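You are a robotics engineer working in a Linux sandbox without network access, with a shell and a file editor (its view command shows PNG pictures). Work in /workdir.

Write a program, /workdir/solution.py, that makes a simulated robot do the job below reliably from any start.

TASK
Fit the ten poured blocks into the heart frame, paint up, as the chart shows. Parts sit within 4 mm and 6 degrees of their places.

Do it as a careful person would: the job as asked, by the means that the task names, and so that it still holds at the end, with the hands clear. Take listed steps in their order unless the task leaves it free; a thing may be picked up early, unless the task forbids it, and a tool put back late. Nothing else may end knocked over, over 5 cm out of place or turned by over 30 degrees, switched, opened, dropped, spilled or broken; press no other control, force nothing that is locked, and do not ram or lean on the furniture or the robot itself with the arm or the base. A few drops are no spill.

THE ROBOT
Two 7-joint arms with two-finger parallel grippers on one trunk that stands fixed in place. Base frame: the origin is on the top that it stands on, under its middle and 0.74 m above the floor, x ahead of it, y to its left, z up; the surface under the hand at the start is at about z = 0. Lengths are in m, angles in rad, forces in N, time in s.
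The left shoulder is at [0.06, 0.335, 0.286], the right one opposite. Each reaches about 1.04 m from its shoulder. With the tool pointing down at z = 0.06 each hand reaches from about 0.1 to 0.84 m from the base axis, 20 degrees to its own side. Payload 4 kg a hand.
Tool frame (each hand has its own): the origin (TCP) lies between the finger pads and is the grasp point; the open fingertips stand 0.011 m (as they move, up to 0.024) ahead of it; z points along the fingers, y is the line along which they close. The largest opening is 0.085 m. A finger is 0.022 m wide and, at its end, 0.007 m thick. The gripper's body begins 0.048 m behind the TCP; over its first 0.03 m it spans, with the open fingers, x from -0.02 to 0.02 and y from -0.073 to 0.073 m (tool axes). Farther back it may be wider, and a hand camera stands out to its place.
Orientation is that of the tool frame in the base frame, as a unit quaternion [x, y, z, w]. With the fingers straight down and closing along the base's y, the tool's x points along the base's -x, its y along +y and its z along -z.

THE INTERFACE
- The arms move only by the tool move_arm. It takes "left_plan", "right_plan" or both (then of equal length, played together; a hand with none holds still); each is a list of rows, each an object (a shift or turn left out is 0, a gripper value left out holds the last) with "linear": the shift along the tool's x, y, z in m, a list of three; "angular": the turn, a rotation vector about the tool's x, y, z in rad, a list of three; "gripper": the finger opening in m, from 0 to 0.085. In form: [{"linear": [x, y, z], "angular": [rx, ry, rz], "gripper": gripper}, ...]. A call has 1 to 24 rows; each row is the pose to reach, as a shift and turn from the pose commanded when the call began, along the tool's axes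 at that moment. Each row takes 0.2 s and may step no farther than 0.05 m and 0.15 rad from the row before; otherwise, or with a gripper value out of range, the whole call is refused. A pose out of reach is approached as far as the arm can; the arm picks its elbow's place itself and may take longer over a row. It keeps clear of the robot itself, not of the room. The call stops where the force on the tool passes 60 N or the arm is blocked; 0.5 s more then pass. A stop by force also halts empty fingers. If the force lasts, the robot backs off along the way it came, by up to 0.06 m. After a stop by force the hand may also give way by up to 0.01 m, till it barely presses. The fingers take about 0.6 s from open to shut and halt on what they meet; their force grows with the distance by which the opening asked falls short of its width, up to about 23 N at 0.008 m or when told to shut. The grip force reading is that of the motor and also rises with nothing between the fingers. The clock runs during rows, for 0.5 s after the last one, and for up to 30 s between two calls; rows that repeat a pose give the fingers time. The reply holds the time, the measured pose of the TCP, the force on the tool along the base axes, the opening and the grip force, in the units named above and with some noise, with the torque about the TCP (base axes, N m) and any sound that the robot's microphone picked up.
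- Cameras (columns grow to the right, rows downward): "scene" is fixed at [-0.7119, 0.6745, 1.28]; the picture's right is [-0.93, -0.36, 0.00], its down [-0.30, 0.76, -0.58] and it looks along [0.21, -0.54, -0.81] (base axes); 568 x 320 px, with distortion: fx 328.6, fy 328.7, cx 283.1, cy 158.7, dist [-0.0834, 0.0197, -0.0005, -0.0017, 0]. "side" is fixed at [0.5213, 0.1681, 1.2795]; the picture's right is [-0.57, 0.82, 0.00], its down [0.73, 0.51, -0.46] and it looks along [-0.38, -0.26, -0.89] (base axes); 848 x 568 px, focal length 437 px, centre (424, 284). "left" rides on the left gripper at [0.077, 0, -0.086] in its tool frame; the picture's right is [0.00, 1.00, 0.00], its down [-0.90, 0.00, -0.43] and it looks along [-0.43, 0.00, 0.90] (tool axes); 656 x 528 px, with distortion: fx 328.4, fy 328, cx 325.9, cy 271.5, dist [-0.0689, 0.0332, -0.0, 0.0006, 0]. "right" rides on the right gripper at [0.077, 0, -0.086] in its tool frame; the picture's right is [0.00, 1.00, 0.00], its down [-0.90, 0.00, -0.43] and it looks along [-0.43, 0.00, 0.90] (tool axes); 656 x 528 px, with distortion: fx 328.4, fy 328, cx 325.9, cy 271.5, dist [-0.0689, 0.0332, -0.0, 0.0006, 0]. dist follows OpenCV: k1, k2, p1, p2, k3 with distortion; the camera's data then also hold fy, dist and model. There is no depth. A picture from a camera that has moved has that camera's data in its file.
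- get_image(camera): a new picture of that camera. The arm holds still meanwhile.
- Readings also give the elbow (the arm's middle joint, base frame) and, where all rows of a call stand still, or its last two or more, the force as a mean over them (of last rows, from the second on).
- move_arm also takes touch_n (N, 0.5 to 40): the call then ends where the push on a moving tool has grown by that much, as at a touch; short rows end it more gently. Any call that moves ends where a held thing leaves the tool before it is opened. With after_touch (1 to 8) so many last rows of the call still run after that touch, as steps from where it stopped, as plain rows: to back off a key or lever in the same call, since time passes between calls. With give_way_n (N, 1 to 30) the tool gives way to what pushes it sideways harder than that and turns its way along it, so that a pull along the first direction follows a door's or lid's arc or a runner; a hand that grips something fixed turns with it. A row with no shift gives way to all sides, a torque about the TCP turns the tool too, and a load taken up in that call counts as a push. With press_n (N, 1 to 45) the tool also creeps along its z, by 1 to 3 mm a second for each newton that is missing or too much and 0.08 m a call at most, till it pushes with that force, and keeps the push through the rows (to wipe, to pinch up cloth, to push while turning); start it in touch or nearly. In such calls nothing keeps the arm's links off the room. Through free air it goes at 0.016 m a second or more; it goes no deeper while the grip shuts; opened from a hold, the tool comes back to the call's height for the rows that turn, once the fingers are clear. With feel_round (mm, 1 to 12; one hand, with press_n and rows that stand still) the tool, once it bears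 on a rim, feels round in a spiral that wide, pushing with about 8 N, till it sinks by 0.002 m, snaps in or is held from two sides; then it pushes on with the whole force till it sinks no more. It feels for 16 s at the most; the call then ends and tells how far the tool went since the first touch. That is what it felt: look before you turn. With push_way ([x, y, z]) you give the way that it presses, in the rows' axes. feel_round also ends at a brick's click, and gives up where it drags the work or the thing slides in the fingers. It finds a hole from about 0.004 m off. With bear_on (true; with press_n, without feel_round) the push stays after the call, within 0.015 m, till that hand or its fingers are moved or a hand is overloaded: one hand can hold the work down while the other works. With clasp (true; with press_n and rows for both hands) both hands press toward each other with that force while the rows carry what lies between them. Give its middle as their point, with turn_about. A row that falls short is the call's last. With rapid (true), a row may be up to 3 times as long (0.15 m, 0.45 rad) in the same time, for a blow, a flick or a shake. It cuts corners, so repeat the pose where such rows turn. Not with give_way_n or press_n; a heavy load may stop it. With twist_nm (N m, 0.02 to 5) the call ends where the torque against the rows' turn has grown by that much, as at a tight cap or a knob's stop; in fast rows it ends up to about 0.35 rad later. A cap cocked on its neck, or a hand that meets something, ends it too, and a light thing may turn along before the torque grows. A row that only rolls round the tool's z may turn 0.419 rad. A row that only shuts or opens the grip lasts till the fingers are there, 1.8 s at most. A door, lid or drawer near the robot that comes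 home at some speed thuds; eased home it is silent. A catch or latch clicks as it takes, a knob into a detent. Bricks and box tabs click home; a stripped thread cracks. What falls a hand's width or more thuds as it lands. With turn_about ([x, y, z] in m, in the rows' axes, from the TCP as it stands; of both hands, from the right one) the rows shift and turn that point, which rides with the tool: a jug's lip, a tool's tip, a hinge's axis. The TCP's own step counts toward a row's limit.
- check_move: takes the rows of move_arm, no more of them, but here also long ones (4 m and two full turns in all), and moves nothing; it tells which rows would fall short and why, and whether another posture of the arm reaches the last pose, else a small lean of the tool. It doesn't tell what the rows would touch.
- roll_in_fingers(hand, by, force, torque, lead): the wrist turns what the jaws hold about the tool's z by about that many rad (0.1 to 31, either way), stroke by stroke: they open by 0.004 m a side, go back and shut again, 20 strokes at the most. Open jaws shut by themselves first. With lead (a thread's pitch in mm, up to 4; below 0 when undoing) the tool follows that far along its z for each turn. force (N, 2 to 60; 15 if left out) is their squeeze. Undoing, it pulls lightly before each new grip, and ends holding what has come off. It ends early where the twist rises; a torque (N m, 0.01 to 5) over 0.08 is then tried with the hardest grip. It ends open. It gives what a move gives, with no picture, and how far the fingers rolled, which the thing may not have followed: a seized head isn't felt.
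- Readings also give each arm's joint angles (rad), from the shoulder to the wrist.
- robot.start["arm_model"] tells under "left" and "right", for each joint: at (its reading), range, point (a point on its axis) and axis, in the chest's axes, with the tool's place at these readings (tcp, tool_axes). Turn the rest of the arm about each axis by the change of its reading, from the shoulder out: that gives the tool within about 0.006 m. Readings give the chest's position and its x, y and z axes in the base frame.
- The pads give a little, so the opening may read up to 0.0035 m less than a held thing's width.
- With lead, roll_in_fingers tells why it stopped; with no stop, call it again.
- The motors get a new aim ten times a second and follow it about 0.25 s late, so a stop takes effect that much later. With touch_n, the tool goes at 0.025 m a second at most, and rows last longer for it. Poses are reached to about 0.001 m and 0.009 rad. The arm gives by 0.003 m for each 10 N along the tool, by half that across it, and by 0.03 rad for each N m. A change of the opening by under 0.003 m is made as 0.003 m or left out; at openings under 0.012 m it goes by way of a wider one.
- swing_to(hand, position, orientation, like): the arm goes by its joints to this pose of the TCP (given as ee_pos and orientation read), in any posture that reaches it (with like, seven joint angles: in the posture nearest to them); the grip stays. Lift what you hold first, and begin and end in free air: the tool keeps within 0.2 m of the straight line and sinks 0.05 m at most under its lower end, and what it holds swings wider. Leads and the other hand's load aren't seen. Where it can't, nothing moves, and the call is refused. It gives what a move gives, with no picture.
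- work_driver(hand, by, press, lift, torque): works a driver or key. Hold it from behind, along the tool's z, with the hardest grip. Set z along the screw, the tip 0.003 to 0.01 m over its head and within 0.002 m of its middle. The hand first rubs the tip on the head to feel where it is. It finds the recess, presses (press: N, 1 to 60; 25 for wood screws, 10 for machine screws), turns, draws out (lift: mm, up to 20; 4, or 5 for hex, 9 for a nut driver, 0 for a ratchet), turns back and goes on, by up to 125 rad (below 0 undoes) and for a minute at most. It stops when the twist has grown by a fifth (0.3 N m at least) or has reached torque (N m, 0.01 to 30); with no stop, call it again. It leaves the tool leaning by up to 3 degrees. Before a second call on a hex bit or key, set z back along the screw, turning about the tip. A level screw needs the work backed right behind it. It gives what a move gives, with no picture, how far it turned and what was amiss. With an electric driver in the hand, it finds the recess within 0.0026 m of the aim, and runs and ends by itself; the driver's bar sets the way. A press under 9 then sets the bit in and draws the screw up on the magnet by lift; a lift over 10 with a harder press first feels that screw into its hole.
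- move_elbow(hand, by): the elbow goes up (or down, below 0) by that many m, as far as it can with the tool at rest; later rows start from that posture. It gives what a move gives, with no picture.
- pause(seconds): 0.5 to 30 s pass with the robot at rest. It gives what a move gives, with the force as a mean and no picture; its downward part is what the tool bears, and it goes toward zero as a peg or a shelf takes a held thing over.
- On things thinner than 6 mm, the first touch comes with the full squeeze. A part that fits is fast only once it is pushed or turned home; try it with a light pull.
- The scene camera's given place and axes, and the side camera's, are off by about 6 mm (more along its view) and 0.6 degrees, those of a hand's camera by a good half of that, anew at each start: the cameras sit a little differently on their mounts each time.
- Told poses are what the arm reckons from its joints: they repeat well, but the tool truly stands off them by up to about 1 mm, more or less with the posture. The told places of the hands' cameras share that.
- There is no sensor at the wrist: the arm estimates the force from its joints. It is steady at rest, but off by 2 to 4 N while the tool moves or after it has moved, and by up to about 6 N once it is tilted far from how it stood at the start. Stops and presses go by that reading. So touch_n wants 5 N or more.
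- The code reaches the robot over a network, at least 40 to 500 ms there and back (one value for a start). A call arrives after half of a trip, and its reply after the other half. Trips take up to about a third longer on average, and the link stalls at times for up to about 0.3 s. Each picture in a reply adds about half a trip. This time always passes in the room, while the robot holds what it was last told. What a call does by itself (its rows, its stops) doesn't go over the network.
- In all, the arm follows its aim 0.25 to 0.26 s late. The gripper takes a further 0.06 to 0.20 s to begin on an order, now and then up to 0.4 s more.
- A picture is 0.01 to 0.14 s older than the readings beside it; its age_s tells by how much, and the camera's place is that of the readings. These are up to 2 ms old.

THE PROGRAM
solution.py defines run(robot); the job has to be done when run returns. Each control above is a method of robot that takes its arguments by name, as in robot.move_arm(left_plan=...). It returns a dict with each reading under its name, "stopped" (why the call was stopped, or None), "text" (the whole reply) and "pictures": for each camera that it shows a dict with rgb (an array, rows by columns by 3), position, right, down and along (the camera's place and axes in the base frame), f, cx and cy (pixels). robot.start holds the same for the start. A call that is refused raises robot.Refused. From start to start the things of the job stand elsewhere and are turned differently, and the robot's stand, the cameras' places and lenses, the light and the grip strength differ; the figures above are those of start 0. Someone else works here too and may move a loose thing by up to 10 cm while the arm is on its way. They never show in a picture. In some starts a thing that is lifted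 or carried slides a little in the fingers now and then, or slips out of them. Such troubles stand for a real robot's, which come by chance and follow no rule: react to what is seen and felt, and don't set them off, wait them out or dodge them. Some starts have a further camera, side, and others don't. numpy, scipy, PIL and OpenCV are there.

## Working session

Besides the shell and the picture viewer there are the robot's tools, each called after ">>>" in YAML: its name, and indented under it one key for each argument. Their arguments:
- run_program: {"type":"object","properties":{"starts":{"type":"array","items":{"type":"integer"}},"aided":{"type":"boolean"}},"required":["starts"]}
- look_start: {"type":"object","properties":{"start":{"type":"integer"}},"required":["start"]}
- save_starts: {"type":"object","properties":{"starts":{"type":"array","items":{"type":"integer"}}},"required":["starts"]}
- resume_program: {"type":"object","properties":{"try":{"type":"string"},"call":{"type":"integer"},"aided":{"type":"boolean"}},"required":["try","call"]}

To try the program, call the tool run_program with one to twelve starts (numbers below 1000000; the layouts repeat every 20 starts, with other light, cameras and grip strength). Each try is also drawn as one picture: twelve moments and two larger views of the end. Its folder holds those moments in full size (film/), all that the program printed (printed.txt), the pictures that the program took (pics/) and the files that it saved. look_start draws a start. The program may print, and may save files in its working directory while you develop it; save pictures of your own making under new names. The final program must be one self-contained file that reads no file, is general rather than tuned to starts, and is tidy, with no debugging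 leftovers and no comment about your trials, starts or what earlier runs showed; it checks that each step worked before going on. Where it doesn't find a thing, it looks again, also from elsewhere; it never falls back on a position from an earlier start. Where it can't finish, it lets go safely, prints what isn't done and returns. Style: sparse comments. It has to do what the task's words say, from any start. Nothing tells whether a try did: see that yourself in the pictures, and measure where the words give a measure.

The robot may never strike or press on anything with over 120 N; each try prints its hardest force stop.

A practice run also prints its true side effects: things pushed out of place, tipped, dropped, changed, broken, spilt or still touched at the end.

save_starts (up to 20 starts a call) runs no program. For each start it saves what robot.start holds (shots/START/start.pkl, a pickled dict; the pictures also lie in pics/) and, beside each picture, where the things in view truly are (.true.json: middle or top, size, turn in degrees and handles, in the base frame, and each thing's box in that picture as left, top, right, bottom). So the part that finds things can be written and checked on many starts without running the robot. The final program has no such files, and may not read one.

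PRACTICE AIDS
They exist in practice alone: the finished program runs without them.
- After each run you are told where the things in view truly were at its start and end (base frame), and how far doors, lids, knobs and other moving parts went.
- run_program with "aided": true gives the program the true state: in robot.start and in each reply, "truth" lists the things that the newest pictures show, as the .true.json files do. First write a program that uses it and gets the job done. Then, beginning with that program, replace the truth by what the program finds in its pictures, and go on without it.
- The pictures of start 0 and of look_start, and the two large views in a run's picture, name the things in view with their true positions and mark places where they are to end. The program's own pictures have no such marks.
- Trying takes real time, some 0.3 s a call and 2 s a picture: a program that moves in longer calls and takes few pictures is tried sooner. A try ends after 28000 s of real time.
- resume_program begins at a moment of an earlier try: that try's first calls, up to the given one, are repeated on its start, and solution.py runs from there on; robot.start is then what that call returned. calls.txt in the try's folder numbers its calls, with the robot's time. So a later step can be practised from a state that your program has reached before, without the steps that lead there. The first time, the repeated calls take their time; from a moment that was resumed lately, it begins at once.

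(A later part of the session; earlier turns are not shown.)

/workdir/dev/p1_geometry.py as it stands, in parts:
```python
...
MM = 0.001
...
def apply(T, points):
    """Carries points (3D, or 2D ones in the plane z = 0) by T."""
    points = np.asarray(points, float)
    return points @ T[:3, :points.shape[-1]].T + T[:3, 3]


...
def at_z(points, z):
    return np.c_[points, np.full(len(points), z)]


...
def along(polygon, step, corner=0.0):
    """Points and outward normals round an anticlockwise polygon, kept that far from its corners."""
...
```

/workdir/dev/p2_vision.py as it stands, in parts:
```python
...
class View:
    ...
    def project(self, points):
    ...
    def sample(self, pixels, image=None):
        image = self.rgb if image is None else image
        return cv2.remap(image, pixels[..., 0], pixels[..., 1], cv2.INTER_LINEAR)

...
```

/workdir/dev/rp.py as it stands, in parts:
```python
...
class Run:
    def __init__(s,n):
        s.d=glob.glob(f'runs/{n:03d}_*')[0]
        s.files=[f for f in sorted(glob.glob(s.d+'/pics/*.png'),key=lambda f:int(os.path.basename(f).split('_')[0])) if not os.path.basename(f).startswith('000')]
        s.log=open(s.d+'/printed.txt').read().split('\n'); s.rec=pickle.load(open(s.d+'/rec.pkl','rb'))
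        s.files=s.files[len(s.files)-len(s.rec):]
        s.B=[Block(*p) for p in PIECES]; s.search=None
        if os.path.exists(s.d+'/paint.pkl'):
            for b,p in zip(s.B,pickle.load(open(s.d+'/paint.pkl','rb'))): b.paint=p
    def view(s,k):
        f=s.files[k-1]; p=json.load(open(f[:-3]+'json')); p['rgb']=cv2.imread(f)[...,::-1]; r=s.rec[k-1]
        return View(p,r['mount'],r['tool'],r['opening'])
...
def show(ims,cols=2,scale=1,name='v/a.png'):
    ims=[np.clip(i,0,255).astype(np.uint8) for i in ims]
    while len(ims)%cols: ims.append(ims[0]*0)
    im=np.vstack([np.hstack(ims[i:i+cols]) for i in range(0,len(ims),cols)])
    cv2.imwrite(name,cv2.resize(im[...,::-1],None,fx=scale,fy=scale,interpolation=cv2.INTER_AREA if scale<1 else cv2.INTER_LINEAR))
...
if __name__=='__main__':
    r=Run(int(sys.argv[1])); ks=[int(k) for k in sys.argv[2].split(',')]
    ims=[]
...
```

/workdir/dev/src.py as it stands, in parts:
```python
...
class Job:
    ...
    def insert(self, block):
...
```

>>> run_program:
  starts: [0,1,2,3]

```text
start 0: the program ran to its end; ended at 381 s after 210 calls; force stops 0; side effects: none; picture: runs/007_start0/film.png
truly, at the start (base frame, m): heart frame middle [0.368, -0.21, 0.015], turned -89.0 degrees; low poured block middle [0.455, -0.499, 0.01], turned 166.0 degrees; medium poured block middle [0.221, 0.171, 0.016], turned -110.0 degrees; medium poured block middle [0.374, -0.555, 0.016], turned -150.0 degrees; medium poured block middle [0.367, -0.036, 0.016], turned 33.0 degrees; tall poured block middle [0.22, -0.533, 0.021], turned 31.0 degrees; tall poured block middle [0.253, 0.0, 0.021], turned 22.0 degrees; medium poured block middle [0.198, -0.219, 0.016], turned -139.0 degrees; medium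 poured block middle [0.46, -0.012, 0.016], turned 109.0 degrees; medium poured block middle [0.3, -0.466, 0.016], turned 18.0 degrees; low poured block middle [0.546, 0.095, 0.01], turned -70.0 degrees; heart chart middle [0.631, -0.199, 0.133], turned -90.0 degrees
truly, at the end (base frame, m): heart frame middle [0.368, -0.21, 0.015], turned -89.0 degrees; low poured block middle [0.392, -0.137, 0.03], turned -89.0 degrees; medium poured block middle [0.339, -0.174, 0.036], turned -89.0 degrees; medium poured block middle [0.389, -0.173, 0.036], turned -90.0 degrees; medium poured block middle [0.427, -0.173, 0.036], turned -89.0 degrees; tall poured block middle [0.333, -0.21, 0.041], turned -89.0 degrees; tall poured block middle [0.405, -0.21, 0.041], turned -89.0 degrees; medium poured block middle [0.337, -0.247, 0.036], turned -90.0 degrees; medium poured block middle [0.384, -0.247, 0.036], turned -89.0 degrees; medium poured block middle [0.424, -0.247, 0.036], turned -89.0 degrees; low poured block middle [0.394, -0.282, 0.03], turned -89.0 degrees; heart chart middle [0.631, -0.199, 0.133], turned -90.0 degrees
 0.94] F [0.2, -0.4, -0.2] w35.3 q3,7 -0.846 2.246 
  held True [0.98] [-0.06 -0.11 -0.46  5.86 -0.05 -4.1 ]
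  pic69 frame True (367.2 -209.6 28.9 -1.565) fit 0.99/0.47 missing [] measured [0, 1, 4, 7] strangers [] low 
  entry [ 0.   -0.25] room 0.84 now [-0.04 -1.86 51.86  1.01  0.11  6.  ]
  c199 t364 r -> (333.4 -209.8 123.4 | 0.010 0.006) err [ 0.35 -0.66  0.14  4.    0.14] F [-0.9, -0.2, 0.0] w35.3 q3,7 -0.831 2.232 
  held True [0.98] [-0.06 -0.1  -0.48  6.34 -0.14 -4.28]
  pic70 frame True (367.1 -209.9 29.0 -1.566) fit 0.87/0.54 missing [] measured [0, 1, 4, 7] strangers [] low 
  entry [ 0.   -0.25] room 0.84 now [ 0.37  0.15 46.76  1.64 -0.1   5.  ]
  c201 t369 r -> (333.2 -210.1 77.7 | 0.009 0.006) err [ 0.26 -0.06  0.06 -3.01  1.67] F [-1.2, 0.2, 0.2] w35.3 q3,7 -0.684 2.077 
  held True [0.98] [-0.05 -0.09 -0.5   6.64 -0.06 -4.36]
  pic71 frame True (367.1 -210.3 29.0 -1.565) fit 0.83/0.47 missing [] measured [8] strangers [] low 
  seat [0. 0.] now [-0.45 -0.02  1.02  0.12 -4.45 -4.32]
  c203 t370 r -> (333.5 -210.7 76.3 | 0.010 0.007) err [ 0.5   0.68  0.82 -4.29  1.33] F [-0.2, -0.8, 1.2] w35.3 q3,7 -0.688 2.084 
  c204 grip 56.0 -> 56.2
  c205 t374 r -> (333.5 -210.0 136.8 | 0.006 0.008) err [ 0.2  -0.1   0.   -0.04 -1.96] F [0.1, -0.6, -0.1] w56.2 q3,7 -0.869 2.253 
  pic72 frame True (367.2 -210.0 29.0 -1.567) fit 0.92/0.50 missing [] measured [2, 3, 4, 5, 6, 7, 8, 9] strangers [] low 
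  in frame: 0(-1.1 0.5 0.0 0.4°) 1(1.1 0.6 -0.0 0.3°) 2(-0.8 1.4 0.0 0.7°) 3(-1.3 1.7 -0.0 -0.5°) 4(-0.7 1.5 0.0 0.7°) 5(1.5 0.8 -0.0 -0.2°) 6(1.7 1.1 -0.0 0.4°) 7(1.4 0.2 -0.0 -0.2°) 8(0.7 0.9 -0.1 0.3°) 9(0.1 -0.3 -0.0 0.0°)
  c207 t376 r -> (367.2 -210.0 170.0 | -0.568 0.000) err [-0.74  0.12  0.2   2.54  1.36] F [-0.9, 0.1, 0.1] w56.2 q3,7 -0.749 1.883 
  pic73 frame True (367.4 -209.8 29.2 -1.569) fit 0.92/0.60 missing [] measured [0, 1, 2, 3, 4, 5, 6, 7, 8, 9] strangers [] low 
  in frame: 0(-1.0 0.1 0.0 0.1°) 1(1.1 0.3 -0.0 0.4°) 2(-0.8 1.1 -0.0 0.3°) 3(-1.4 1.3 -0.0 -0.4°) 4(-0.7 1.0 0.0 0.7°) 5(1.5 0.5 -0.0 -0.0°) 6(1.7 0.7 0.0 0.5°) 7(1.4 -0.1 -0.0 -0.3°) 8(0.7 0.5 -0.1 0.3°) 9(0.1 -0.7 0.0 0.1°)
  c209 t379 l -> (241.6 560.5 359.9 | 2.048 0.003) err [-0.1  0.   0.   0.   0. ] F [-0.7, -1.3, 1.1] w56.2 q3,7 -0.089 2.014 
  c210 t380 r -> (366.5 -209.9 300.0 | -0.566 0.001) err [-0.2  -0.3  -0.1   2.48 -0.81] F [-0.1, 0.2, 0.1] w56.2 q3,7 -0.815 2.101 
All ten blocks are in their places.
robot time 380 real 307 cpu 23 pics 73

start 1: the program ran to its end; ended at 666 s after 397 calls; force stops 0; side effects: none; picture: runs/007_start1/film.png
truly, at the start (base frame, m): heart frame middle [0.368, 0.1, 0.015], turned -90.0 degrees; low poured block middle [0.111, -0.069, 0.01], turned -146.0 degrees; medium poured block middle [0.16, 0.245, 0.016], turned 140.0 degrees; medium poured block middle [0.542, -0.174, 0.016], turned 123.0 degrees; medium poured block middle [0.44, 0.302, 0.016], turned 71.0 degrees; tall poured block middle [0.365, -0.103, 0.021], turned -102.0 degrees; tall poured block middle [0.323, 0.516, 0.021], turned 18.0 degrees; medium poured block middle [0.161, 0.111, 0.016], turned 172.0 degrees; medium poured block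 middle [0.287, 0.331, 0.016], turned 26.0 degrees; medium poured block middle [0.278, -0.176, 0.016], turned 136.0 degrees; low poured block middle [0.535, 0.449, 0.01], turned -162.0 degrees; heart chart middle [0.617, 0.115, 0.133], turned -94.0 degrees
truly, at the end (base frame, m): heart frame middle [0.368, 0.1, 0.015], turned -90.0 degrees; low poured block middle [0.392, 0.171, 0.03], turned -90.0 degrees; medium poured block middle [0.16, 0.245, 0.016], turned 140.0 degrees; medium poured block middle [0.386, 0.106, 0.038], turned -40.0 degrees; medium poured block middle [0.427, 0.136, 0.036], turned -89.0 degrees; tall poured block middle [0.365, -0.103, 0.021], turned -102.0 degrees; tall poured block middle [0.323, 0.516, 0.021], turned 18.0 degrees; medium poured block middle [0.337, 0.064, 0.036], turned -90.0 degrees; medium poured block middle [0.383, 0.063, 0.036], turned -90.0 degrees; medium poured block middle [0.423, 0.064, 0.036], turned -90.0 degrees; low poured block middle [0.394, 0.028, 0.03], turned -90.0 degrees; red collar middle [0.278, -0.525, 0.006], turned -90.0 degrees; yellow collar middle [0.268, -0.46, 0.006], turned -90.0 degrees; teal collar middle [0.341, -0.525, 0.006], turned -90.0 degrees; stopper holder middle [0.358, -0.7, 0.02], turned -90.0 degrees; purple collar middle [0.333, -0.455, 0.006], turned -90.0 degrees
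 -> (120.0 600.0 300.0 | 4.494 0.000) err [ 0.7 -0.5 -1.  -3.9 -2.5] F [0.2, -0.7, -1.1] w55.9 q3,7 0.562 -0.047 
  pic151 frame False (367.5 99.8 29.7 -1.578) fit 0.00/0.06 missing [3] measured [] strangers [(0.29, -0.5)] low 
  c383 t647 l -> (123.0 67.5 300.0 | 1.806 0.000) err [ 0.09 -0.96  0.2   2.64  1.24] F [-1.1, -2.0, -1.9] w55.9 q3,7 -0.754 0.089 
  pic152 frame True (367.1 97.6 28.3 -1.578) fit 0.87/0.66 missing [3] measured [] strangers [(0.39, 0.1), (0.29, -0.5)] low  3:0.46/1.00 3:0.37/1.00
  c385 t649 l -> (120.0 -80.0 300.0 | 1.716 0.000) err [-0.1  -0.5  -0.3  -0.89 -7.36] F [-0.6, -2.5, -0.6] w55.9 q3,7 -0.815 -0.265 
  pic153 frame True (367.3 97.1 28.9 -1.578) fit 0.80/0.58 missing [3] measured [] strangers [(0.39, 0.11), (0.29, -0.5)] low  3:0.51/1.00 3:0.52/1.00
  c388 t655 l -> (240.0 560.0 360.0 | 4.048 0.000) err [ 0.1  -0.6   0.3   0.45  1.75] F [-1.4, -2.4, -0.1] w55.9 q3,7 0.236 -0.019 
  c389 t658 r -> (420.0 -420.0 300.0 | -3.387 0.000) err [-0.3   0.4  -1.    2.44 -9.44] F [-0.7, 0.0, 0.9] w55.9 q3,7 -0.71 -0.173 
  pic154 frame True (365.6 100.7 29.1 -1.575) fit 0.88/0.21 missing [3] measured [] strangers [(0.33, -0.61), (0.34, -0.46), (0.29, -0.52), (0.39, 0.11)] low  3:0.37/1.00 3:0.31/1.00 3:0.22/1.00 3:0.20/1.00 3:0.35/1.00 3:0.23/1.00
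  c391 t661 r -> (120.0 -600.0 300.0 | -4.494 0.000) err [-0.7  -0.6  -2.    1.09 -5.32] F [0.9, 1.0, 0.0] w55.9 q3,7 -0.094 0.021 
  pic155 frame False (365.6 100.7 29.1 -1.575) fit 0.00/0.00 missing [3] measured [] strangers [(0.34, -0.6), (0.27, -0.53), (0.32, -0.47), (0.39, 0.11)] low  3:0.15/1.00 3:0.21/1.00 3:0.24/1.00 3:0.19/1.00 3:0.12/1.00 3:0.23/1.00
middle left medium block: it is nowhere to be seen
  RECOVER
  c393 grip 55.9 -> 55.9
  c394 t664 r -> (120.6 -600.1 298.1 | -4.493 -0.005) err [-0.1 -0.1  0.   0.   0. ] F [0.3, 0.8, -0.2] w55.9 q3,7 -0.096 0.017 
  pic156 frame False (365.6 100.7 29.1 -1.575) fit 0.00/0.00 missing [3] measured [] strangers [(0.34, -0.6), (0.27, -0.53), (0.32, -0.47), (0.39, 0.11)] low  3:0.09/1.00 3:0.10/1.00 3:0.24/1.00 3:0.23/1.00 3:0.19/1.00 3:0.18/1.00
  c396 t665 l -> (240.1 559.4 360.3 | 4.048 0.002) err [ 0.5 -0.2 -0.3  0.  -1.8] F [-1.5, -2.6, -0.2] w55.9 q3,7 0.234 -0.021 
  c397 t666 r -> (120.5 -600.2 300.0 | -4.493 -0.005) err [ 0.3   0.2  -0.2  -0.01  6.57] F [-0.4, 1.3, -0.9] w55.9 q3,7 -0.099 0.009 
Not done: middle left medium block, lower left medium block, upper tall block, lower tall block
robot time 666 real 502 cpu 35 pics 156

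start 2: the program ran to its end; ended at 372 s after 219 calls; force stops 0; side effects: none; picture: runs/007_start2/film.png
truly, at the start (base frame, m): heart frame middle [0.388, -0.176, 0.015], turned 13.0 degrees; low poured block middle [0.44, -0.405, 0.01], turned -32.0 degrees; medium poured block middle [0.135, -0.008, 0.016], turned -121.0 degrees; medium poured block middle [0.294, -0.531, 0.016], turned 60.0 degrees; medium poured block middle [0.273, 0.007, 0.016], turned 37.0 degrees; tall poured block middle [0.094, -0.454, 0.021], turned -1.0 degrees; tall poured block middle [0.164, 0.119, 0.021], turned -139.0 degrees; medium poured block middle [0.499, -0.518, 0.016], turned 130.0 degrees; medium poured block middle [0.276, 0.097, 0.016], turned 67.0 degrees; medium poured block middle [0.341, -0.443, 0.016], turned -139.0 degrees; low poured block middle [0.516, 0.131, 0.01], turned 167.0 degrees; heart chart middle [0.632, -0.2, 0.133], turned -90.0 degrees
truly, at the end (base frame, m): heart frame middle [0.388, -0.176, 0.015], turned 13.0 degrees; low poured block middle [0.312, -0.167, 0.03], turned 13.0 degrees; medium poured block middle [0.358, -0.212, 0.036], turned 12.0 degrees; medium poured block middle [0.347, -0.162, 0.036], turned 12.0 degrees; medium poured block middle [0.339, -0.126, 0.036], turned 12.0 degrees; tall poured block middle [0.395, -0.21, 0.041], turned 13.0 degrees; tall poured block middle [0.379, -0.139, 0.041], turned 13.0 degrees; medium poured block middle [0.431, -0.198, 0.036], turned 13.0 degrees; medium poured block middle [0.42, -0.151, 0.036], turned 14.0 degrees; medium poured block middle [0.41, -0.113, 0.036], turned 13.0 degrees; low poured block middle [0.453, -0.135, 0.03], turned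 13.0 degrees; heart chart middle [0.632, -0.2, 0.133], turned -90.0 degrees; yellow collar middle [0.268, -0.76, 0.006], turned -90.0 degrees; steel stopper middle [0.411, -0.756, 0.04], turned -90.0 degrees; purple collar middle [0.333, -0.755, 0.006], turned -90.0 degrees; red collar middle [0.278, -0.825, 0.006], turned -90.0 degrees
 c207 t353 l -> (216.4 -325.0 127.8 | 2.362 0.005) err [ 0.1   0.3  -0.35  1.87 -1.42] F [-0.8, 0.3, -2.0] w35.1 q3,7 -0.012 -0.559 
  held True [0.99, 0.0, 0.0] [ 0.09  0.44  0.37  6.79  3.88 -0.96]
  entry [0.   0.25] room 1.24 now [-200.    -73.24  -19.45    1.07    1.17  567.01]
  c208 t356 l -> (395.0 -209.1 127.7 | 1.795 0.007) err [-0.09 -0.23  0.91  1.19  4.45] F [-1.5, -0.9, -1.2] w35.1 q3,7 -0.148 0.267 
  held True [0.98] [ 0.09  0.44  0.34  6.57  3.28 -0.61]
  pic73 frame True (387.3 -176.6 28.9 0.220) fit 0.88/0.49 missing [] measured [0, 1, 4, 7] strangers [] low 
  entry [0.   0.25] room 1.19 now [ 0.39  0.46 52.68 -3.13  5.27  5.04]
  c210 t361 l -> (394.6 -209.7 76.9 | 1.791 0.007) err [ 0.28  0.23 -0.72 -2.11 -2.82] F [-2.7, -0.8, 0.3] w35.1 q3,7 -0.147 0.269 
  held True [0.98] [ 0.09  0.47  0.33  6.44  2.81 -0.54]
  pic74 frame True (387.9 -176.5 29.1 0.220) fit 0.86/0.47 missing [] measured [8] strangers [] low 
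  seat [0. 0.] now [-0.3   0.46  0.16  3.68  7.94 -1.93]
  c212 t363 l -> (395.2 -209.9 75.5 | 1.791 0.006) err [-0.52 -0.14  0.66 -1.91 -4.27] F [-1.1, 0.8, -1.1] w35.1 q3,7 -0.14 0.26 
  c213 grip 56.0 -> 56.4
  c214 t366 l -> (394.7 -210.0 136.2 | 1.789 0.002) err [ 0.2   0.3  -0.9   0.02  2.83] F [-1.6, 0.9, -1.0] w56.4 q3,7 -0.154 0.274 
  pic75 frame True (387.8 -176.7 28.3 0.222) fit 0.89/0.52 missing [] measured [2, 3, 4, 5, 6, 7, 8, 9] strangers [] low 
  in frame: 0(-0.8 0.6 -0.0 0.5°) 1(1.2 0.5 -0.0 0.2°) 2(-1.0 1.2 0.0 -0.2°) 3(-0.9 2.0 -0.0 -0.4°) 4(-0.6 1.4 0.0 -0.0°) 5(0.3 1.6 -0.0 -0.5°) 6(1.5 1.9 0.0 1.4°) 7(1.6 0.5 -0.0 0.0°) 8(-0.2 1.4 -0.0 0.1°) 9(-0.1 0.0 -0.1 -0.2°)
  c216 t369 l -> (387.8 -176.7 170.0 | 1.807 0.000) err [-0.18  0.27  0.8  -0.85  1.57] F [0.4, -0.8, 0.3] w56.4 q3,7 -0.155 0.267 
  pic76 frame True (387.6 -176.2 29.3 0.221) fit 0.89/0.55 missing [] measured [0, 1, 2, 3, 4, 5, 6, 7, 8, 9] strangers [] low 
  in frame: 0(-0.9 0.1 -0.0 0.4°) 1(1.1 0.1 -0.0 0.3°) 2(-1.2 0.7 0.0 -0.2°) 3(-1.0 1.4 -0.0 -0.5°) 4(-0.7 0.8 0.0 -0.0°) 5(0.2 1.2 -0.0 -0.4°) 6(1.4 1.4 0.0 1.4°) 7(1.5 0.0 -0.0 -0.0°) 8(-0.3 0.9 -0.0 0.1°) 9(-0.2 -0.6 -0.0 -0.2°)
  c218 t371 l -> (387.6 -176.4 300.0 | 1.806 0.002) err [-0.1  -0.8  -0.3   0.   -1.24] F [-0.7, -0.1, -1.5] w55.9 q3,7 -0.161 0.288 
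  c219 t372 r -> (238.4 -561.6 358.4 | -4.409 -0.002) err [ 0.3   0.4  -0.3   1.61  1.18] F [0.2, 0.6, -0.3] w55.9 q3,7 -0.492 -0.314 
All ten blocks are in their places.
robot time 372 real 305 cpu 19 pics 76

start 3: the program ran to its end; ended at 404 s after 234 calls; force stops 0; side effects: none; picture: runs/007_start3/film.png
truly, at the start (base frame, m): heart frame middle [0.39, -0.202, 0.015], turned -90.0 degrees; low poured block middle [0.488, -0.407, 0.01], turned -12.0 degrees; medium poured block middle [0.217, 0.139, 0.016], turned -47.0 degrees; medium poured block middle [0.332, -0.438, 0.016], turned 71.0 degrees; medium poured block middle [0.203, -0.173, 0.016], turned 75.0 degrees; tall poured block middle [0.191, -0.483, 0.021], turned -52.0 degrees; tall poured block middle [0.393, -0.042, 0.021], turned 89.0 degrees; medium poured block middle [0.172, -0.353, 0.016], turned 13.0 degrees; medium poured block middle [0.144, 0.031, 0.016], turned -6.0 degrees; medium poured block middle [0.308, -0.367, 0.016], turned 167.0 degrees; low poured block middle [0.419, 0.148, 0.01], turned -136.0 degrees; heart chart middle [0.619, -0.125, 0.133], turned -90.0 degrees
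truly, at the end (base frame, m): heart frame middle [0.39, -0.202, 0.015], turned -90.0 degrees; low poured block middle [0.416, -0.129, 0.03], turned -90.0 degrees; medium poured block middle [0.362, -0.165, 0.036], turned -90.0 degrees; medium poured block middle [0.412, -0.165, 0.036], turned -91.0 degrees; medium poured block middle [0.45, -0.165, 0.036], turned -91.0 degrees; tall poured block middle [0.357, -0.201, 0.041], turned -90.0 degrees; tall poured block middle [0.428, -0.202, 0.041], turned -90.0 degrees; medium poured block middle [0.36, -0.239, 0.036], turned -90.0 degrees; medium poured block middle [0.407, -0.239, 0.036], turned -89.0 degrees; medium poured block middle [0.447, -0.238, 0.036], turned -90.0 degrees; low poured block middle [0.415, -0.274, 0.03], turned -90.0 degrees; heart chart middle [0.619, -0.125, 0.133], turned -90.0 degrees
True [0.97] [ 0.55  0.29  0.8  -4.85  4.47 -0.52]
  pic72 frame True (390.7 -202.0 29.1 -1.579) fit 0.99/0.33 missing [] measured [0, 1, 2, 3, 4, 5, 6, 7, 8] strangers [] low 
  entry [0. 0.] room 1.01 now [-0.82  0.31 51.33  2.26  1.15  4.1 ]
  c223 t388 r -> (356.5 -201.2 122.7 | -3.150 0.005) err [-0.17 -0.23  0.58 -3.92  5.17] F [-0.3, -1.2, 0.3] w35.2 q3,7 -0.585 -0.791 
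  held True [0.96] [ 0.55  0.28  0.79 -5.47  5.12 -1.  ]
  pic73 frame True (390.7 -201.9 29.2 -1.579) fit 0.96/0.33 missing [] measured [0, 1, 2, 3, 4, 5, 6, 7, 8] strangers [] low 
  entry [0.25 0.  ] room 0.92 now [ 0.25 -0.02 47.71  2.56  2.19 -5.09]
  c225 t393 r -> (356.5 -201.4 76.6 | -3.148 0.005) err [-0.27 -0.21 -0.19 -5.12 -5.47] F [0.3, -0.3, -2.1] w35.2 q3,7 -0.504 -0.908 
  held True [0.96] [ 0.55  0.27  0.79 -6.07  5.67 -1.24]
  pic74 frame True (390.5 -202.1 29.4 -1.580) fit 0.99/0.27 missing [] measured [0, 1, 2, 3, 4, 5, 6, 7, 8] strangers [] low 
  seat [0. 0.] now [ 0.3  -0.07  0.59 -7.96  5.67 -4.45]
  c227 t395 r -> (356.2 -201.3 75.3 | -3.149 0.006) err [ 0.31 -0.    0.49  3.54 -6.06] F [-0.7, -0.4, 0.1] w35.2 q3,7 -0.503 -0.902 
  c228 grip 56.0 -> 56.4
  c229 t398 r -> (356.5 -201.3 135.7 | -3.146 0.000) err [-1.4  0.5  0.4 -0.   4. ] F [-0.1, -0.4, -0.2] w56.4 q3,7 -0.627 -0.761 
  pic75 frame True (390.9 -201.8 29.6 -1.580) fit 0.98/0.36 missing [] measured [0, 1, 2, 3, 4, 5, 6, 7, 8, 9] strangers [] low 
  in frame: 0(-1.0 -0.4 0.0 -0.2°) 1(1.2 -0.5 0.1 0.0°) 2(-1.3 0.4 0.0 -0.2°) 3(-1.4 0.8 -0.0 -0.6°) 4(-1.2 0.9 0.0 0.1°) 5(0.9 0.7 0.0 -0.3°) 6(1.5 0.8 0.1 0.9°) 7(1.7 -0.1 0.0 -0.1°) 8(0.7 0.4 0.0 0.1°) 9(0.2 0.0 0.0 0.3°)
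  c231 t400 r -> (390.9 -201.8 170.0 | -3.190 0.000) err [ 0.56 -1.04 -0.7   2.57  1.95] F [0.5, 1.2, -0.2] w56.4 q3,7 -0.63 -0.696 
  pic76 frame True (390.6 -201.7 29.1 -1.580) fit 0.95/0.53 missing [] measured [0, 1, 2, 3, 4, 5, 6, 7, 8, 9] strangers [] low 
  in frame: 0(-1.0 -0.2 0.0 -0.2°) 1(1.1 -0.3 0.0 0.0°) 2(-1.3 0.5 0.0 -0.1°) 3(-1.4 1.0 -0.0 -0.6°) 4(-1.2 1.0 0.0 0.1°) 5(0.9 0.9 -0.0 -0.3°) 6(1.5 1.0 0.0 0.9°) 7(1.6 0.1 -0.0 -0.1°) 8(0.6 0.6 -0.0 0.1°) 9(0.1 0.2 0.0 0.3°)
  c233 t402 l -> (239.3 559.7 360.2 | 5.002 0.002) err [ 1.1  -0.5   0.   -1.2  -1.96] F [2.3, 0.0, 0.9] w56.4 q3,7 0.745 -1.028 
  c234 t404 r -> (391.5 -202.8 300.0 | -3.188 0.002) err [ 0.5   0.3  -0.1  -0.01  1.95] F [0.5, -0.7, 0.1] w56.4 q3,7 -0.665 -0.536 
All ten blocks are in their places.
robot time 404 real 327 cpu 22 pics 76
```

```bash
cd /workdir; sed -i "s|s.d=glob.glob(f'runs/{n:03d}_\*')\[0\]|a,b=str(n).split('/'); s.d=f'runs/{int(a):03d}_start{b}'|; s|r=Run(int(sys.argv\[1\]))|r=Run(sys.argv[1])|" dev/rp.py
cat > dev/sum.sh <<'E'
#!/bin/bash
for f in runs/$(printf %03d $1)_start${2:-*}; do echo "#### $f"; grep -v "^  c[0-9]* t\|^  pic\|^  entry\|^  seat\|^  held\|^  c[0-9]* grip\|search chart\|^  plan.*True\|^  in frame\|^== \|^  chart 0.9\|^  mount\|RECOVER" $f/printed.txt | cut -c1-150 | uniq -c | head -${3:-25}; grep "in frame" $f/printed.txt | tail -1; done
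E
dev/sum.sh 7; grep -n "STOP\|Setback\|block:" runs/007_start1/printed.txt | cut -c1-120
```

```text
#### runs/007_start0
      1    STOP stopped in row 10 (right hand): the held thing left the tool; the commanded pose is now the measured one | ["right joints allow a turn about t
      1 left low block: the block sits badly in the fingers
      1 All ten blocks are in their places.
      1 robot time 380 real 307 cpu 23 pics 73
  in frame: 0(-1.0 0.1 0.0 0.1°) 1(1.1 0.3 -0.0 0.4°) 2(-0.8 1.1 -0.0 0.3°) 3(-1.4 1.3 -0.0 -0.4°) 4(-0.7 1.0 0.0 0.7°) 5(1.5 0.5 -0.0 -0.0°) 6(1.7 0.7 0.0 0.5°) 7(1.4 -0.1 -0.0 -0.3°) 8(0.7 0.5 -0.1 0.3°) 9(0.1 -0.7 0.0 0.1°)
#### runs/007_start1
      1    STOP stopped in row 3 (left hand): the held thing left the tool; the commanded pose is now the measured one | ["left joints allow a turn about the 
      1 middle left medium block: the move was cut short
      6 middle left medium block: it is nowhere to be seen
      1 Not done: middle left medium block, lower left medium block, upper tall block, lower tall block
      1 robot time 666 real 502 cpu 35 pics 156
  in frame: 0(0.1 -1.5 0.0 0.1°) 1(1.0 0.4 0.1 -0.2°) 2(-0.2 -0.2 0.0 0.0°) 5(0.2 -0.7 0.1 0.2°) 6(1.3 -0.4 0.1 0.3°) 7(0.9 -0.6 0.0 0.2°)
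#### runs/007_start2
      1 left low block: the block is not where it was
      1 middle left medium block: the block is not where it was
      1 All ten blocks are in their places.
      1 robot time 372 real 305 cpu 19 pics 76
  in frame: 0(-0.9 0.1 -0.0 0.4°) 1(1.1 0.1 -0.0 0.3°) 2(-1.2 0.7 0.0 -0.2°) 3(-1.0 1.4 -0.0 -0.5°) 4(-0.7 0.8 0.0 -0.0°) 5(0.2 1.2 -0.0 -0.4°) 6(1.4 1.4 0.0 1.4°) 7(1.5 0.0 -0.0 -0.0°) 8(-0.3 0.9 -0.0 0.1°) 9(-0.2 -0.6 -0.0 -0.2°)
#### runs/007_start3
      1    check right hand would fall short: row 3, 4, 5 (row 3: joint 4 at its end (1 is at the shoulder); short by 0.024 m and 0.157 rad; another posture o
      1   plan right cost 3.52 (172.6 -358.0 36.5 | -1.346 0.650) (202.0 -257.3 36.5 | -0.546 0.650) False
      1    check right hand would fall short: row 3, 4, 5, 6 (row 3: joint 4 at its end (1 is at the shoulder); short by 0.045 m and 0.332 rad; another postur
      1   plan right cost 3.69 (171.6 -353.5 33.3 | -1.346 0.850) (198.1 -254.9 33.3 | -0.546 0.850) False
      1    check right hand would fall short: row 3, 4, 5, 6 (row 3: joint 4 at its end (1 is at the shoulder); short by 0.042 m and 0.297 rad; another postur
      1   plan right cost 3.82 (173.4 -361.3 33.3 | -1.346 0.850) (204.9 -259.1 33.3 | -0.546 0.850) False
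      1    check right hand would fall short: row 3, 4, 5 (row 3: joint 4 at its end (1 is at the shoulder); short by 0.02 m and 0.14 rad; another posture of 
      1   plan right cost 3.87 (174.4 -365.8 36.5 | -1.346 0.650) (208.9 -261.5 36.5 | -0.546 0.650) False
      1    check left hand would fall short: row 6, 7, 8, 9, 10, 11, 12, 13, 14, 15 (row 6: the arm would meet the robot's body; short by 0.023 m and 0.0 rad;
      1   plan left cost 3.88 (169.5 -344.3 45.3 | 1.796 0.000) (190.0 -275.0 45.3 | 0.196 0.000) False
      1    check left hand would fall short: row 6, 7, 8, 9, 10, 11 (row 6: the arm would meet the robot's body; short by 0.026 m and 0.0 rad; another posture
      1   plan left cost 4.07 (168.2 -338.7 40.5 | 1.796 0.250) (193.1 -320.2 40.5 | 0.996 0.250) False
      1    STOP stopped in row 7 (right hand): the force on the tool changed by as much as was asked; the commanded pose now lies on the row's line, as far al
      1 All ten blocks are in their places.
      1 robot time 404 real 327 cpu 22 pics 76
  in frame: 0(-1.0 -0.2 0.0 -0.2°) 1(1.1 -0.3 0.0 0.0°) 2(-1.3 0.5 0.0 -0.1°) 3(-1.4 1.0 -0.0 -0.6°) 4(-1.2 1.0 0.0 0.1°) 5(0.9 0.9 -0.0 -0.3°) 6(1.5 1.0 0.0 0.9°) 7(1.6 0.1 -0.0 -0.1°) 8(0.6 0.6 -0.0 0.1°) 9(0.1 0.2 0.0 0.3°)
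190:   STOP stopped in row 3 (left hand): the held thing left the tool; the commanded pose is now the measured one | ["l
192:middle left medium block: the move was cut short
222:middle left medium block: it is nowhere to be seen
270:middle left medium block: it is nowhere to be seen
314:middle left medium block: it is nowhere to be seen
358:middle left medium block: it is nowhere to be seen
404:middle left medium block: it is nowhere to be seen
448:middle left medium block: it is nowhere to be seen
```

```bash
cd /workdir; sed -n 176,200p runs/007_start1/printed.txt | cut -c1-180; grep -B14 -A3 "sits badly" runs/007_start0/printed.txt | cut -c1-180; grep -h "held True" runs/007_start[01]/printed.txt | awk '{print}' | grep -v "\[0.9[0-9]\] \|\[1.0\] " | cut -c1-90 | head -30
```

```text
  c122 grip 56.0 -> 55.9
  c123 t209 l -> (431.4 135.1 126.0 | -0.002 0.008) err [ 0.2 -0.2 -0.3  2.   0. ] F [-0.8, -1.5, 0.0] w55.9 q3,7 -0.161 2.566 
  pic44 frame True (367.8 99.5 28.2 -1.578) fit 1.00/0.43 missing [] measured [0, 1, 2, 5, 6, 7] strangers [] low 
  in frame: 0(0.1 -1.5 0.0 0.1°) 1(1.0 0.4 0.1 -0.2°) 2(-0.2 -0.2 0.0 0.0°) 5(0.2 -0.7 0.1 0.2°) 6(1.3 -0.4 0.1 0.3°) 7(0.9 -0.6 0.0 0.2°)
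== c124 t209 block 3 middle left medium block [ 542.74 -174.52   31.1 ]
  plan left cost 1.29 (542.7 -174.5 45.3 | 0.569 0.000) (388.6 135.0 64.6 | 3.134 0.003) True
  c126 t213 l -> (542.7 -174.5 90.3 | 0.569 0.000) err [ 0.16  0.92 -2.26  2.64 -0.34] F [-1.5, -1.6, 0.2] w55.9 q3,7 0.003 1.766 
  pic45 frame False (367.8 99.5 28.2 -1.578) fit 0.00/0.00 missing [] measured [3] strangers [] low 
  c128 t215 l -> (541.4 -175.1 45.3 | 0.561 0.000) err [ 0.39 -0.49  0.94  0.06 -3.55] F [1.4, -1.5, -0.3] w55.9 q3,7 -0.003 1.77 
  c129 grip 0.0 -> 35.1
  pic46 frame False (367.8 99.5 28.2 -1.578) fit 0.00/0.00 missing [] measured [3] strangers [] low 
  c131 t218 l -> (542.3 -175.9 106.8 | 0.561 -0.004) err [ 0.3   0.7  -0.23 -0.02  3.55] F [-0.6, -1.4, 0.1] w35.1 q3,7 -0.01 1.77 
  held True [0.98, 1.0, 0.0] [-0.3   0.57 -0.9   0.44 -9.49  0.98]
  entry [ 2.5  -1.75] room 3.09 now [  310.46   155.63   -19.29    -1.97     0.44 -2572.1 ]
   STOP stopped in row 3 (left hand): the held thing left the tool; the commanded pose is now the measured one | ["left joints allow a turn about the tool's z of: [4.712, -3.665]",
  c133 t225 l -> (386.3 132.2 106.8 | 3.133 -0.000) err [0.06 0.56 0.22 2.21 0.45] F [-1.6, -0.9, -0.3] w0.0 q3,7 0.648 -0.077 FAILED
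middle left medium block: the move was cut short
  RECOVER
  c134 grip 0.0 -> 0.0
  c135 grip 56.0 -> 55.9
  c136 t228 l -> (386.5 132.7 150.0 | 3.136 0.000) err [-0.4  0.5  0.6 -0.   2. ] F [-0.1, -1.5, -0.5] w55.9 q3,7 0.702 -0.157 
  pic47 frame True (367.8 99.3 29.0 -1.578) fit 0.91/0.68 missing [3] measured [0, 1, 2, 5, 6] strangers [(0.39, 0.09)] low  3:0.38/1.00 3:0.25/1.00
== c137 t228 block 3 middle left medium block None
  c138 t231 l -> (385.5 92.2 170.0 | 3.048 0.000) err [ 0.21 -0.62 -0.4  -2.91  3.9 ] F [0.9, -1.7, 0.0] w55.9 q3,7 0.672 -0.199 
  pic48 frame True (368.1 98.9 28.9 -1.576) fit 0.94/0.68 missing [3] measured [0, 1, 2, 5, 6, 7, 9] strangers [(0.39, 0.09)] low  3:0.25/1.00 3:0.40/1.00
  c41 t82 r -> (395.6 -142.0 86.0 | -3.132 0.007) err [-0.03  1.12 -0.99 -2.09  2.57] F [0.6, -1.6, 0.7] w35.3 q3,7 -0.187 -0.67 
  held True [0.93, 0.93, 0.93] [  0.15   0.04   0.57  -7.5  -10.13  -4.85]
  pic17 frame True (367.5 -209.8 29.0 -1.567) fit 0.83/0.46 missing [] measured [2, 6] strangers [] low  1:0.75/0.90 1:0.76/0.90
  entry [ 3.75 -1.  ] room 3.04 now [ 2.89 -0.37 31.44 -0.01 -7.54 -0.86]
   STOP stopped in row 10 (right hand): the held thing left the tool; the commanded pose is now the measured one | ["right joints allow a turn about the tool's z of: [3.665, -4.712
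  c43 t86 r -> (395.1 -141.8 54.6 | -3.133 0.008) err [ 0.12  0.05  9.44 -0.78  0.48] F [-0.2, -0.4, 2.3] w0.0 q3,7 -0.169 -0.679 FAILED
  held False [-0.01, -0.02, -0.02] [  0.15   0.04   0.57  -7.5  -10.13  -4.85]
  pic18 frame True (366.8 -210.0 29.1 -1.567) fit 0.89/0.42 missing [] measured [2] strangers [] low 
  c45 t88 r -> (395.2 -141.8 86.0 | -3.134 0.008) err [ 0.3   0.3  -0.18 -0.    2.  ] F [-0.3, -2.0, 0.7] w0.0 q3,7 -0.185 -0.665 
  entry [ 3.75 -1.  ] room 3.04 now [ 3.43 -0.24 10.24  1.02 -7.54 -1.12]
  c46 t91 r -> (394.4 -142.1 86.0 | -3.133 0.008) err [ 0.16  0.1   0.02 -1.06  2.48] F [0.0, -1.6, 0.4] w0.0 q3,7 -0.185 -0.665 
  held False [-0.13, -0.13, -0.12] [  0.15   0.04   0.57  -7.5  -10.13  -4.85]
  pic19 frame True (367.3 -210.1 29.3 -1.567) fit 0.94/0.51 missing [] measured [2, 6] strangers [] low  1:0.79/0.92 1:0.79/0.92 8:0.39/0.51
  entry [ 3.75 -1.  ] room 3.04 now [ 3.54 -1.21 31.99  1.01 -8.2  -0.7 ]
left low block: the block sits badly in the fingers
  RECOVER
  c48 grip 0.0 -> 0.0
  c49 grip 56.0 -> 56.2
  held True [0.0, 0.0, 0.0] [  0.08   0.08   0.56  -7.41 -10.14  -4.59]
  held True [0.93, 0.93, 0.93] [  0.15   0.04   0.57  -7.5  -10.13  -4.85]
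  held True [0.93, 0.93, 0.93] [  0.24  -0.41   0.04  -1.65  -1.25 -10.12]
  held True [0.93, 0.93, 0.93] [ 0.22 -0.34  0.07 -2.27 -1.19 -9.75]
  held True [0.0, 1.0, 0.0] [ 0.13 -0.24  0.79 -4.44 -4.89 -4.15]
  held True [0.91, 0.91, 0.91] [ 0.08 -0.31  0.79 -4.46 -4.95 -1.41]
  held True [0.91, 0.91, 0.91] [ 0.08 -0.31  0.79 -4.49 -5.03 -1.1 ]
  held True [0.0, 0.99, 0.0] [ 0.16 -0.43 -0.33 -1.09  1.7  -2.66]
  held True [0.94, 0.94, 0.94] [ 0.18 -0.38 -0.34 -0.88  1.85 -3.52]
  held True [0.94, 0.94, 0.94] [ 0.18 -0.39 -0.35 -0.71  1.98 -4.  ]
  held True [0.39, 0.94, 0.94] [ 0.06 -1.3  -0.09  0.87 -5.24 -8.93]
  held True [0.94, 0.94, 0.94] [ 0.04 -1.33 -0.09  0.56 -5.48 -9.21]
  held True [0.95, 0.95, 0.95] [ 0.04 -1.31 -0.07  0.21 -5.72 -9.57]
  held True [0.93, 0.93, 0.98] [ 0.1   0.46  0.39  6.6  -8.   -1.84]
  held True [0.91, 0.91, 0.91] [ 0.13  0.4   0.39  6.39 -7.98  0.88]
  held True [0.91, 0.91, 0.91] [ 0.13  0.39  0.38  6.19 -7.97  1.39]
  held True [0.59, 0.97, 0.99] [ 0.25  0.35 -0.51  2.25  4.62 -4.82]
  held True [0.97, 0.98, 0.98] [ 0.2   0.37 -2.39  3.91  4.67 -0.39]
  held True [0.95, 0.99, 0.0] [-0.13 -0.34 -0.39 -2.25  3.27  0.62]
  held True [0.95, 0.99, 0.99] [ 0.14 -0.14  0.16 -2.63 -5.7  -4.19]
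  held True [0.95, 0.95, 1.0] [-0.08 -0.13 -0.45  5.06  0.23 -2.88]
  held True [0.0, 0.0, 0.0] [ 0.46  0.12  0.56 -4.13 -2.87  4.8 ]
  held True [0.89, 0.94, 0.94] [ 0.35 -2.33  1.91 33.04 -2.58  6.16]
  held True [0.94, 0.94, 0.94] [ 0.36 -2.33  1.9  33.24 -2.47  5.81]
  held True [0.97, 0.0, 0.0] [-0.4   0.    0.46 -0.72 -4.24 -1.41]
  held True [0.9, 0.95, 0.95] [-0.37 -0.28 -4.64 60.85 -3.63 -1.65]
  held True [0.94, 0.95, 0.95] [-0.42 -0.19 -6.57 81.61 -3.45 -0.47]
  held True [0.98, 0.99, 0.0] [  0.44   0.76  -0.66 -10.51  -2.7    2.84]
  held True [0.97, 0.97, 0.97] [  0.46   0.96  -2.54 -15.16   1.71  10.84]
  held True [0.99, 0.99, 0.0] [-0.31 -0.69  0.25  1.76  5.9   1.32]
```

```bash
cd /workdir; python3 dev/rp.py 7/1 47,48,49,50 2 1
```

```text
(no output)
```

View /workdir/v/a.png

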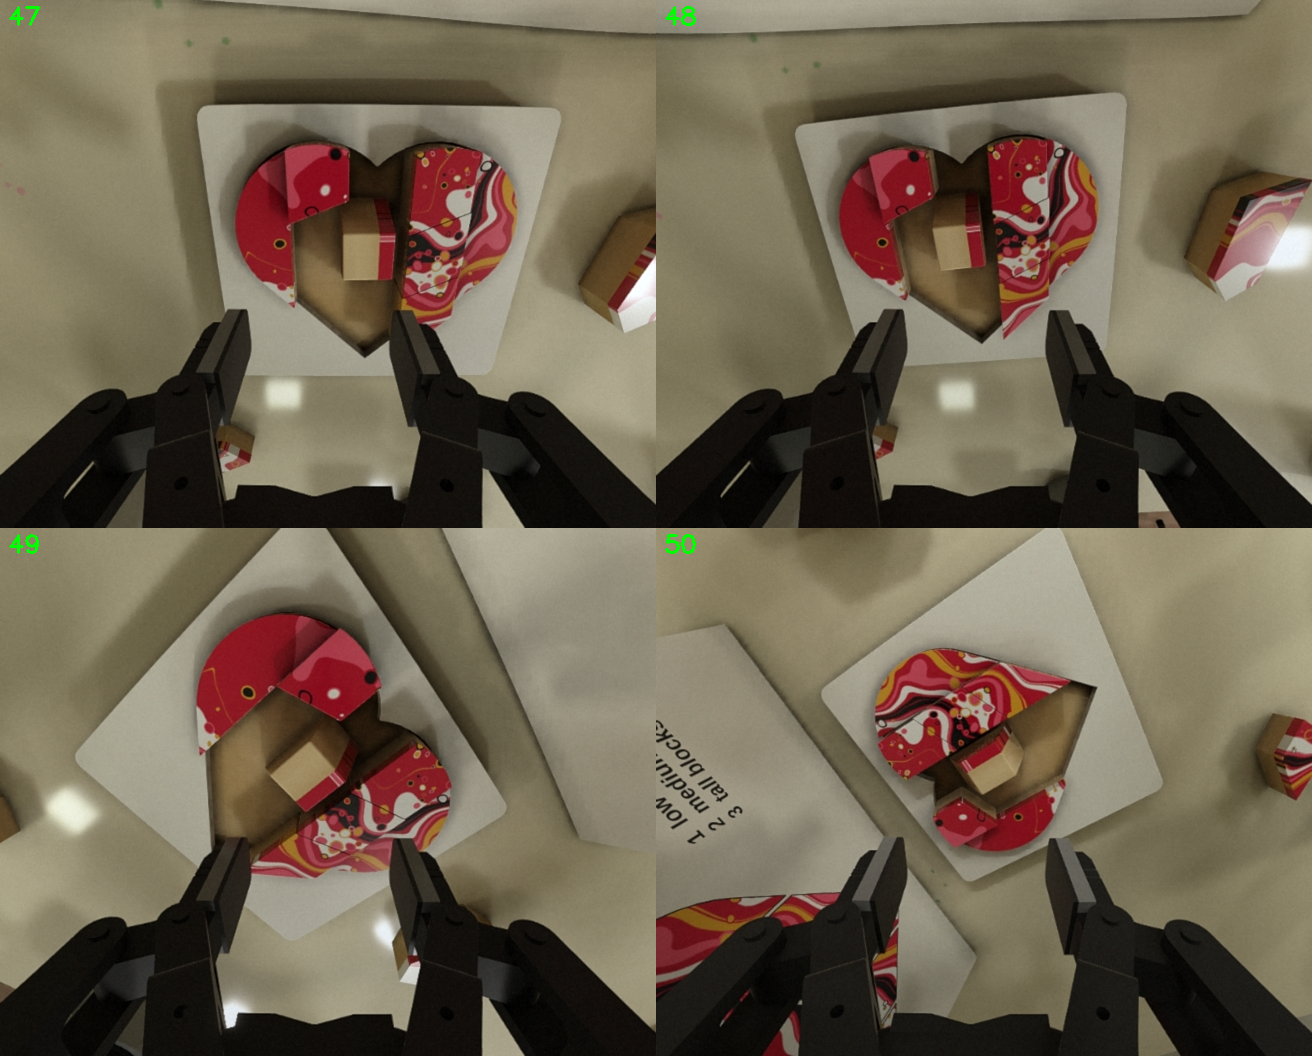

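```bash
cd /workdir; cat > dev/t.py <<'E'
import sys; sys.path.insert(0,'dev')
from rp import *
best={}
for n in ('7/0','7/2','7/3'):
    r=Run(n)
    for k in range(10,len(r.rec)-1):
        st=r.rec[k]['state']; v=None
        for i,T in enumerate(st['poses']):
            if T is None or i==st['held'] or T[2,3]>r.B[i].height+.003: continue
            b=r.B[i]; eye=apply(inv(T),(r.rec[k-1]['tool']@r.rec[k-1]['mount'])[:3,3])
            if norm(eye)>.26: continue
            v=v or r.view(k)
            P,N=along(b.outline,.5*MM); pts=np.stack([at_z(P,-z) for z in np.arange(0,b.height,.5*MM)])
            px=v.project(apply(T,pts)); ok=v.sample(px,v.free).min(0)>0
            q=((eye[:2]-P)*N).sum(1)/norm(eye)**2*ok; rgb=v.sample(px)
            B=best.setdefault(i,[np.zeros(len(P)),np.zeros(pts.shape),b]); m=q>B[0]; B[0][m]=q[m]; B[1][:,m]=rgb[:,m]
ims=[]
for i,(q,im,b) in sorted(best.items()):
    P,N=along(b.outline,.5*MM); e=cv2.remap(b.paint[1],((P-N*1.2*MM-b.grids[1][0,0])/.0005).astype(np.float32)[None],None,1)
    im=np.vstack([np.repeat(e,8,0),np.zeros((2,len(P),3)),im*1.4]); ims.append(np.pad(im,((0,100-len(im)),(0,540-im.shape[1]),(0,0))))
show(ims,2,1.3)
E
python3 dev/t.py
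```

```text
(no output)
```

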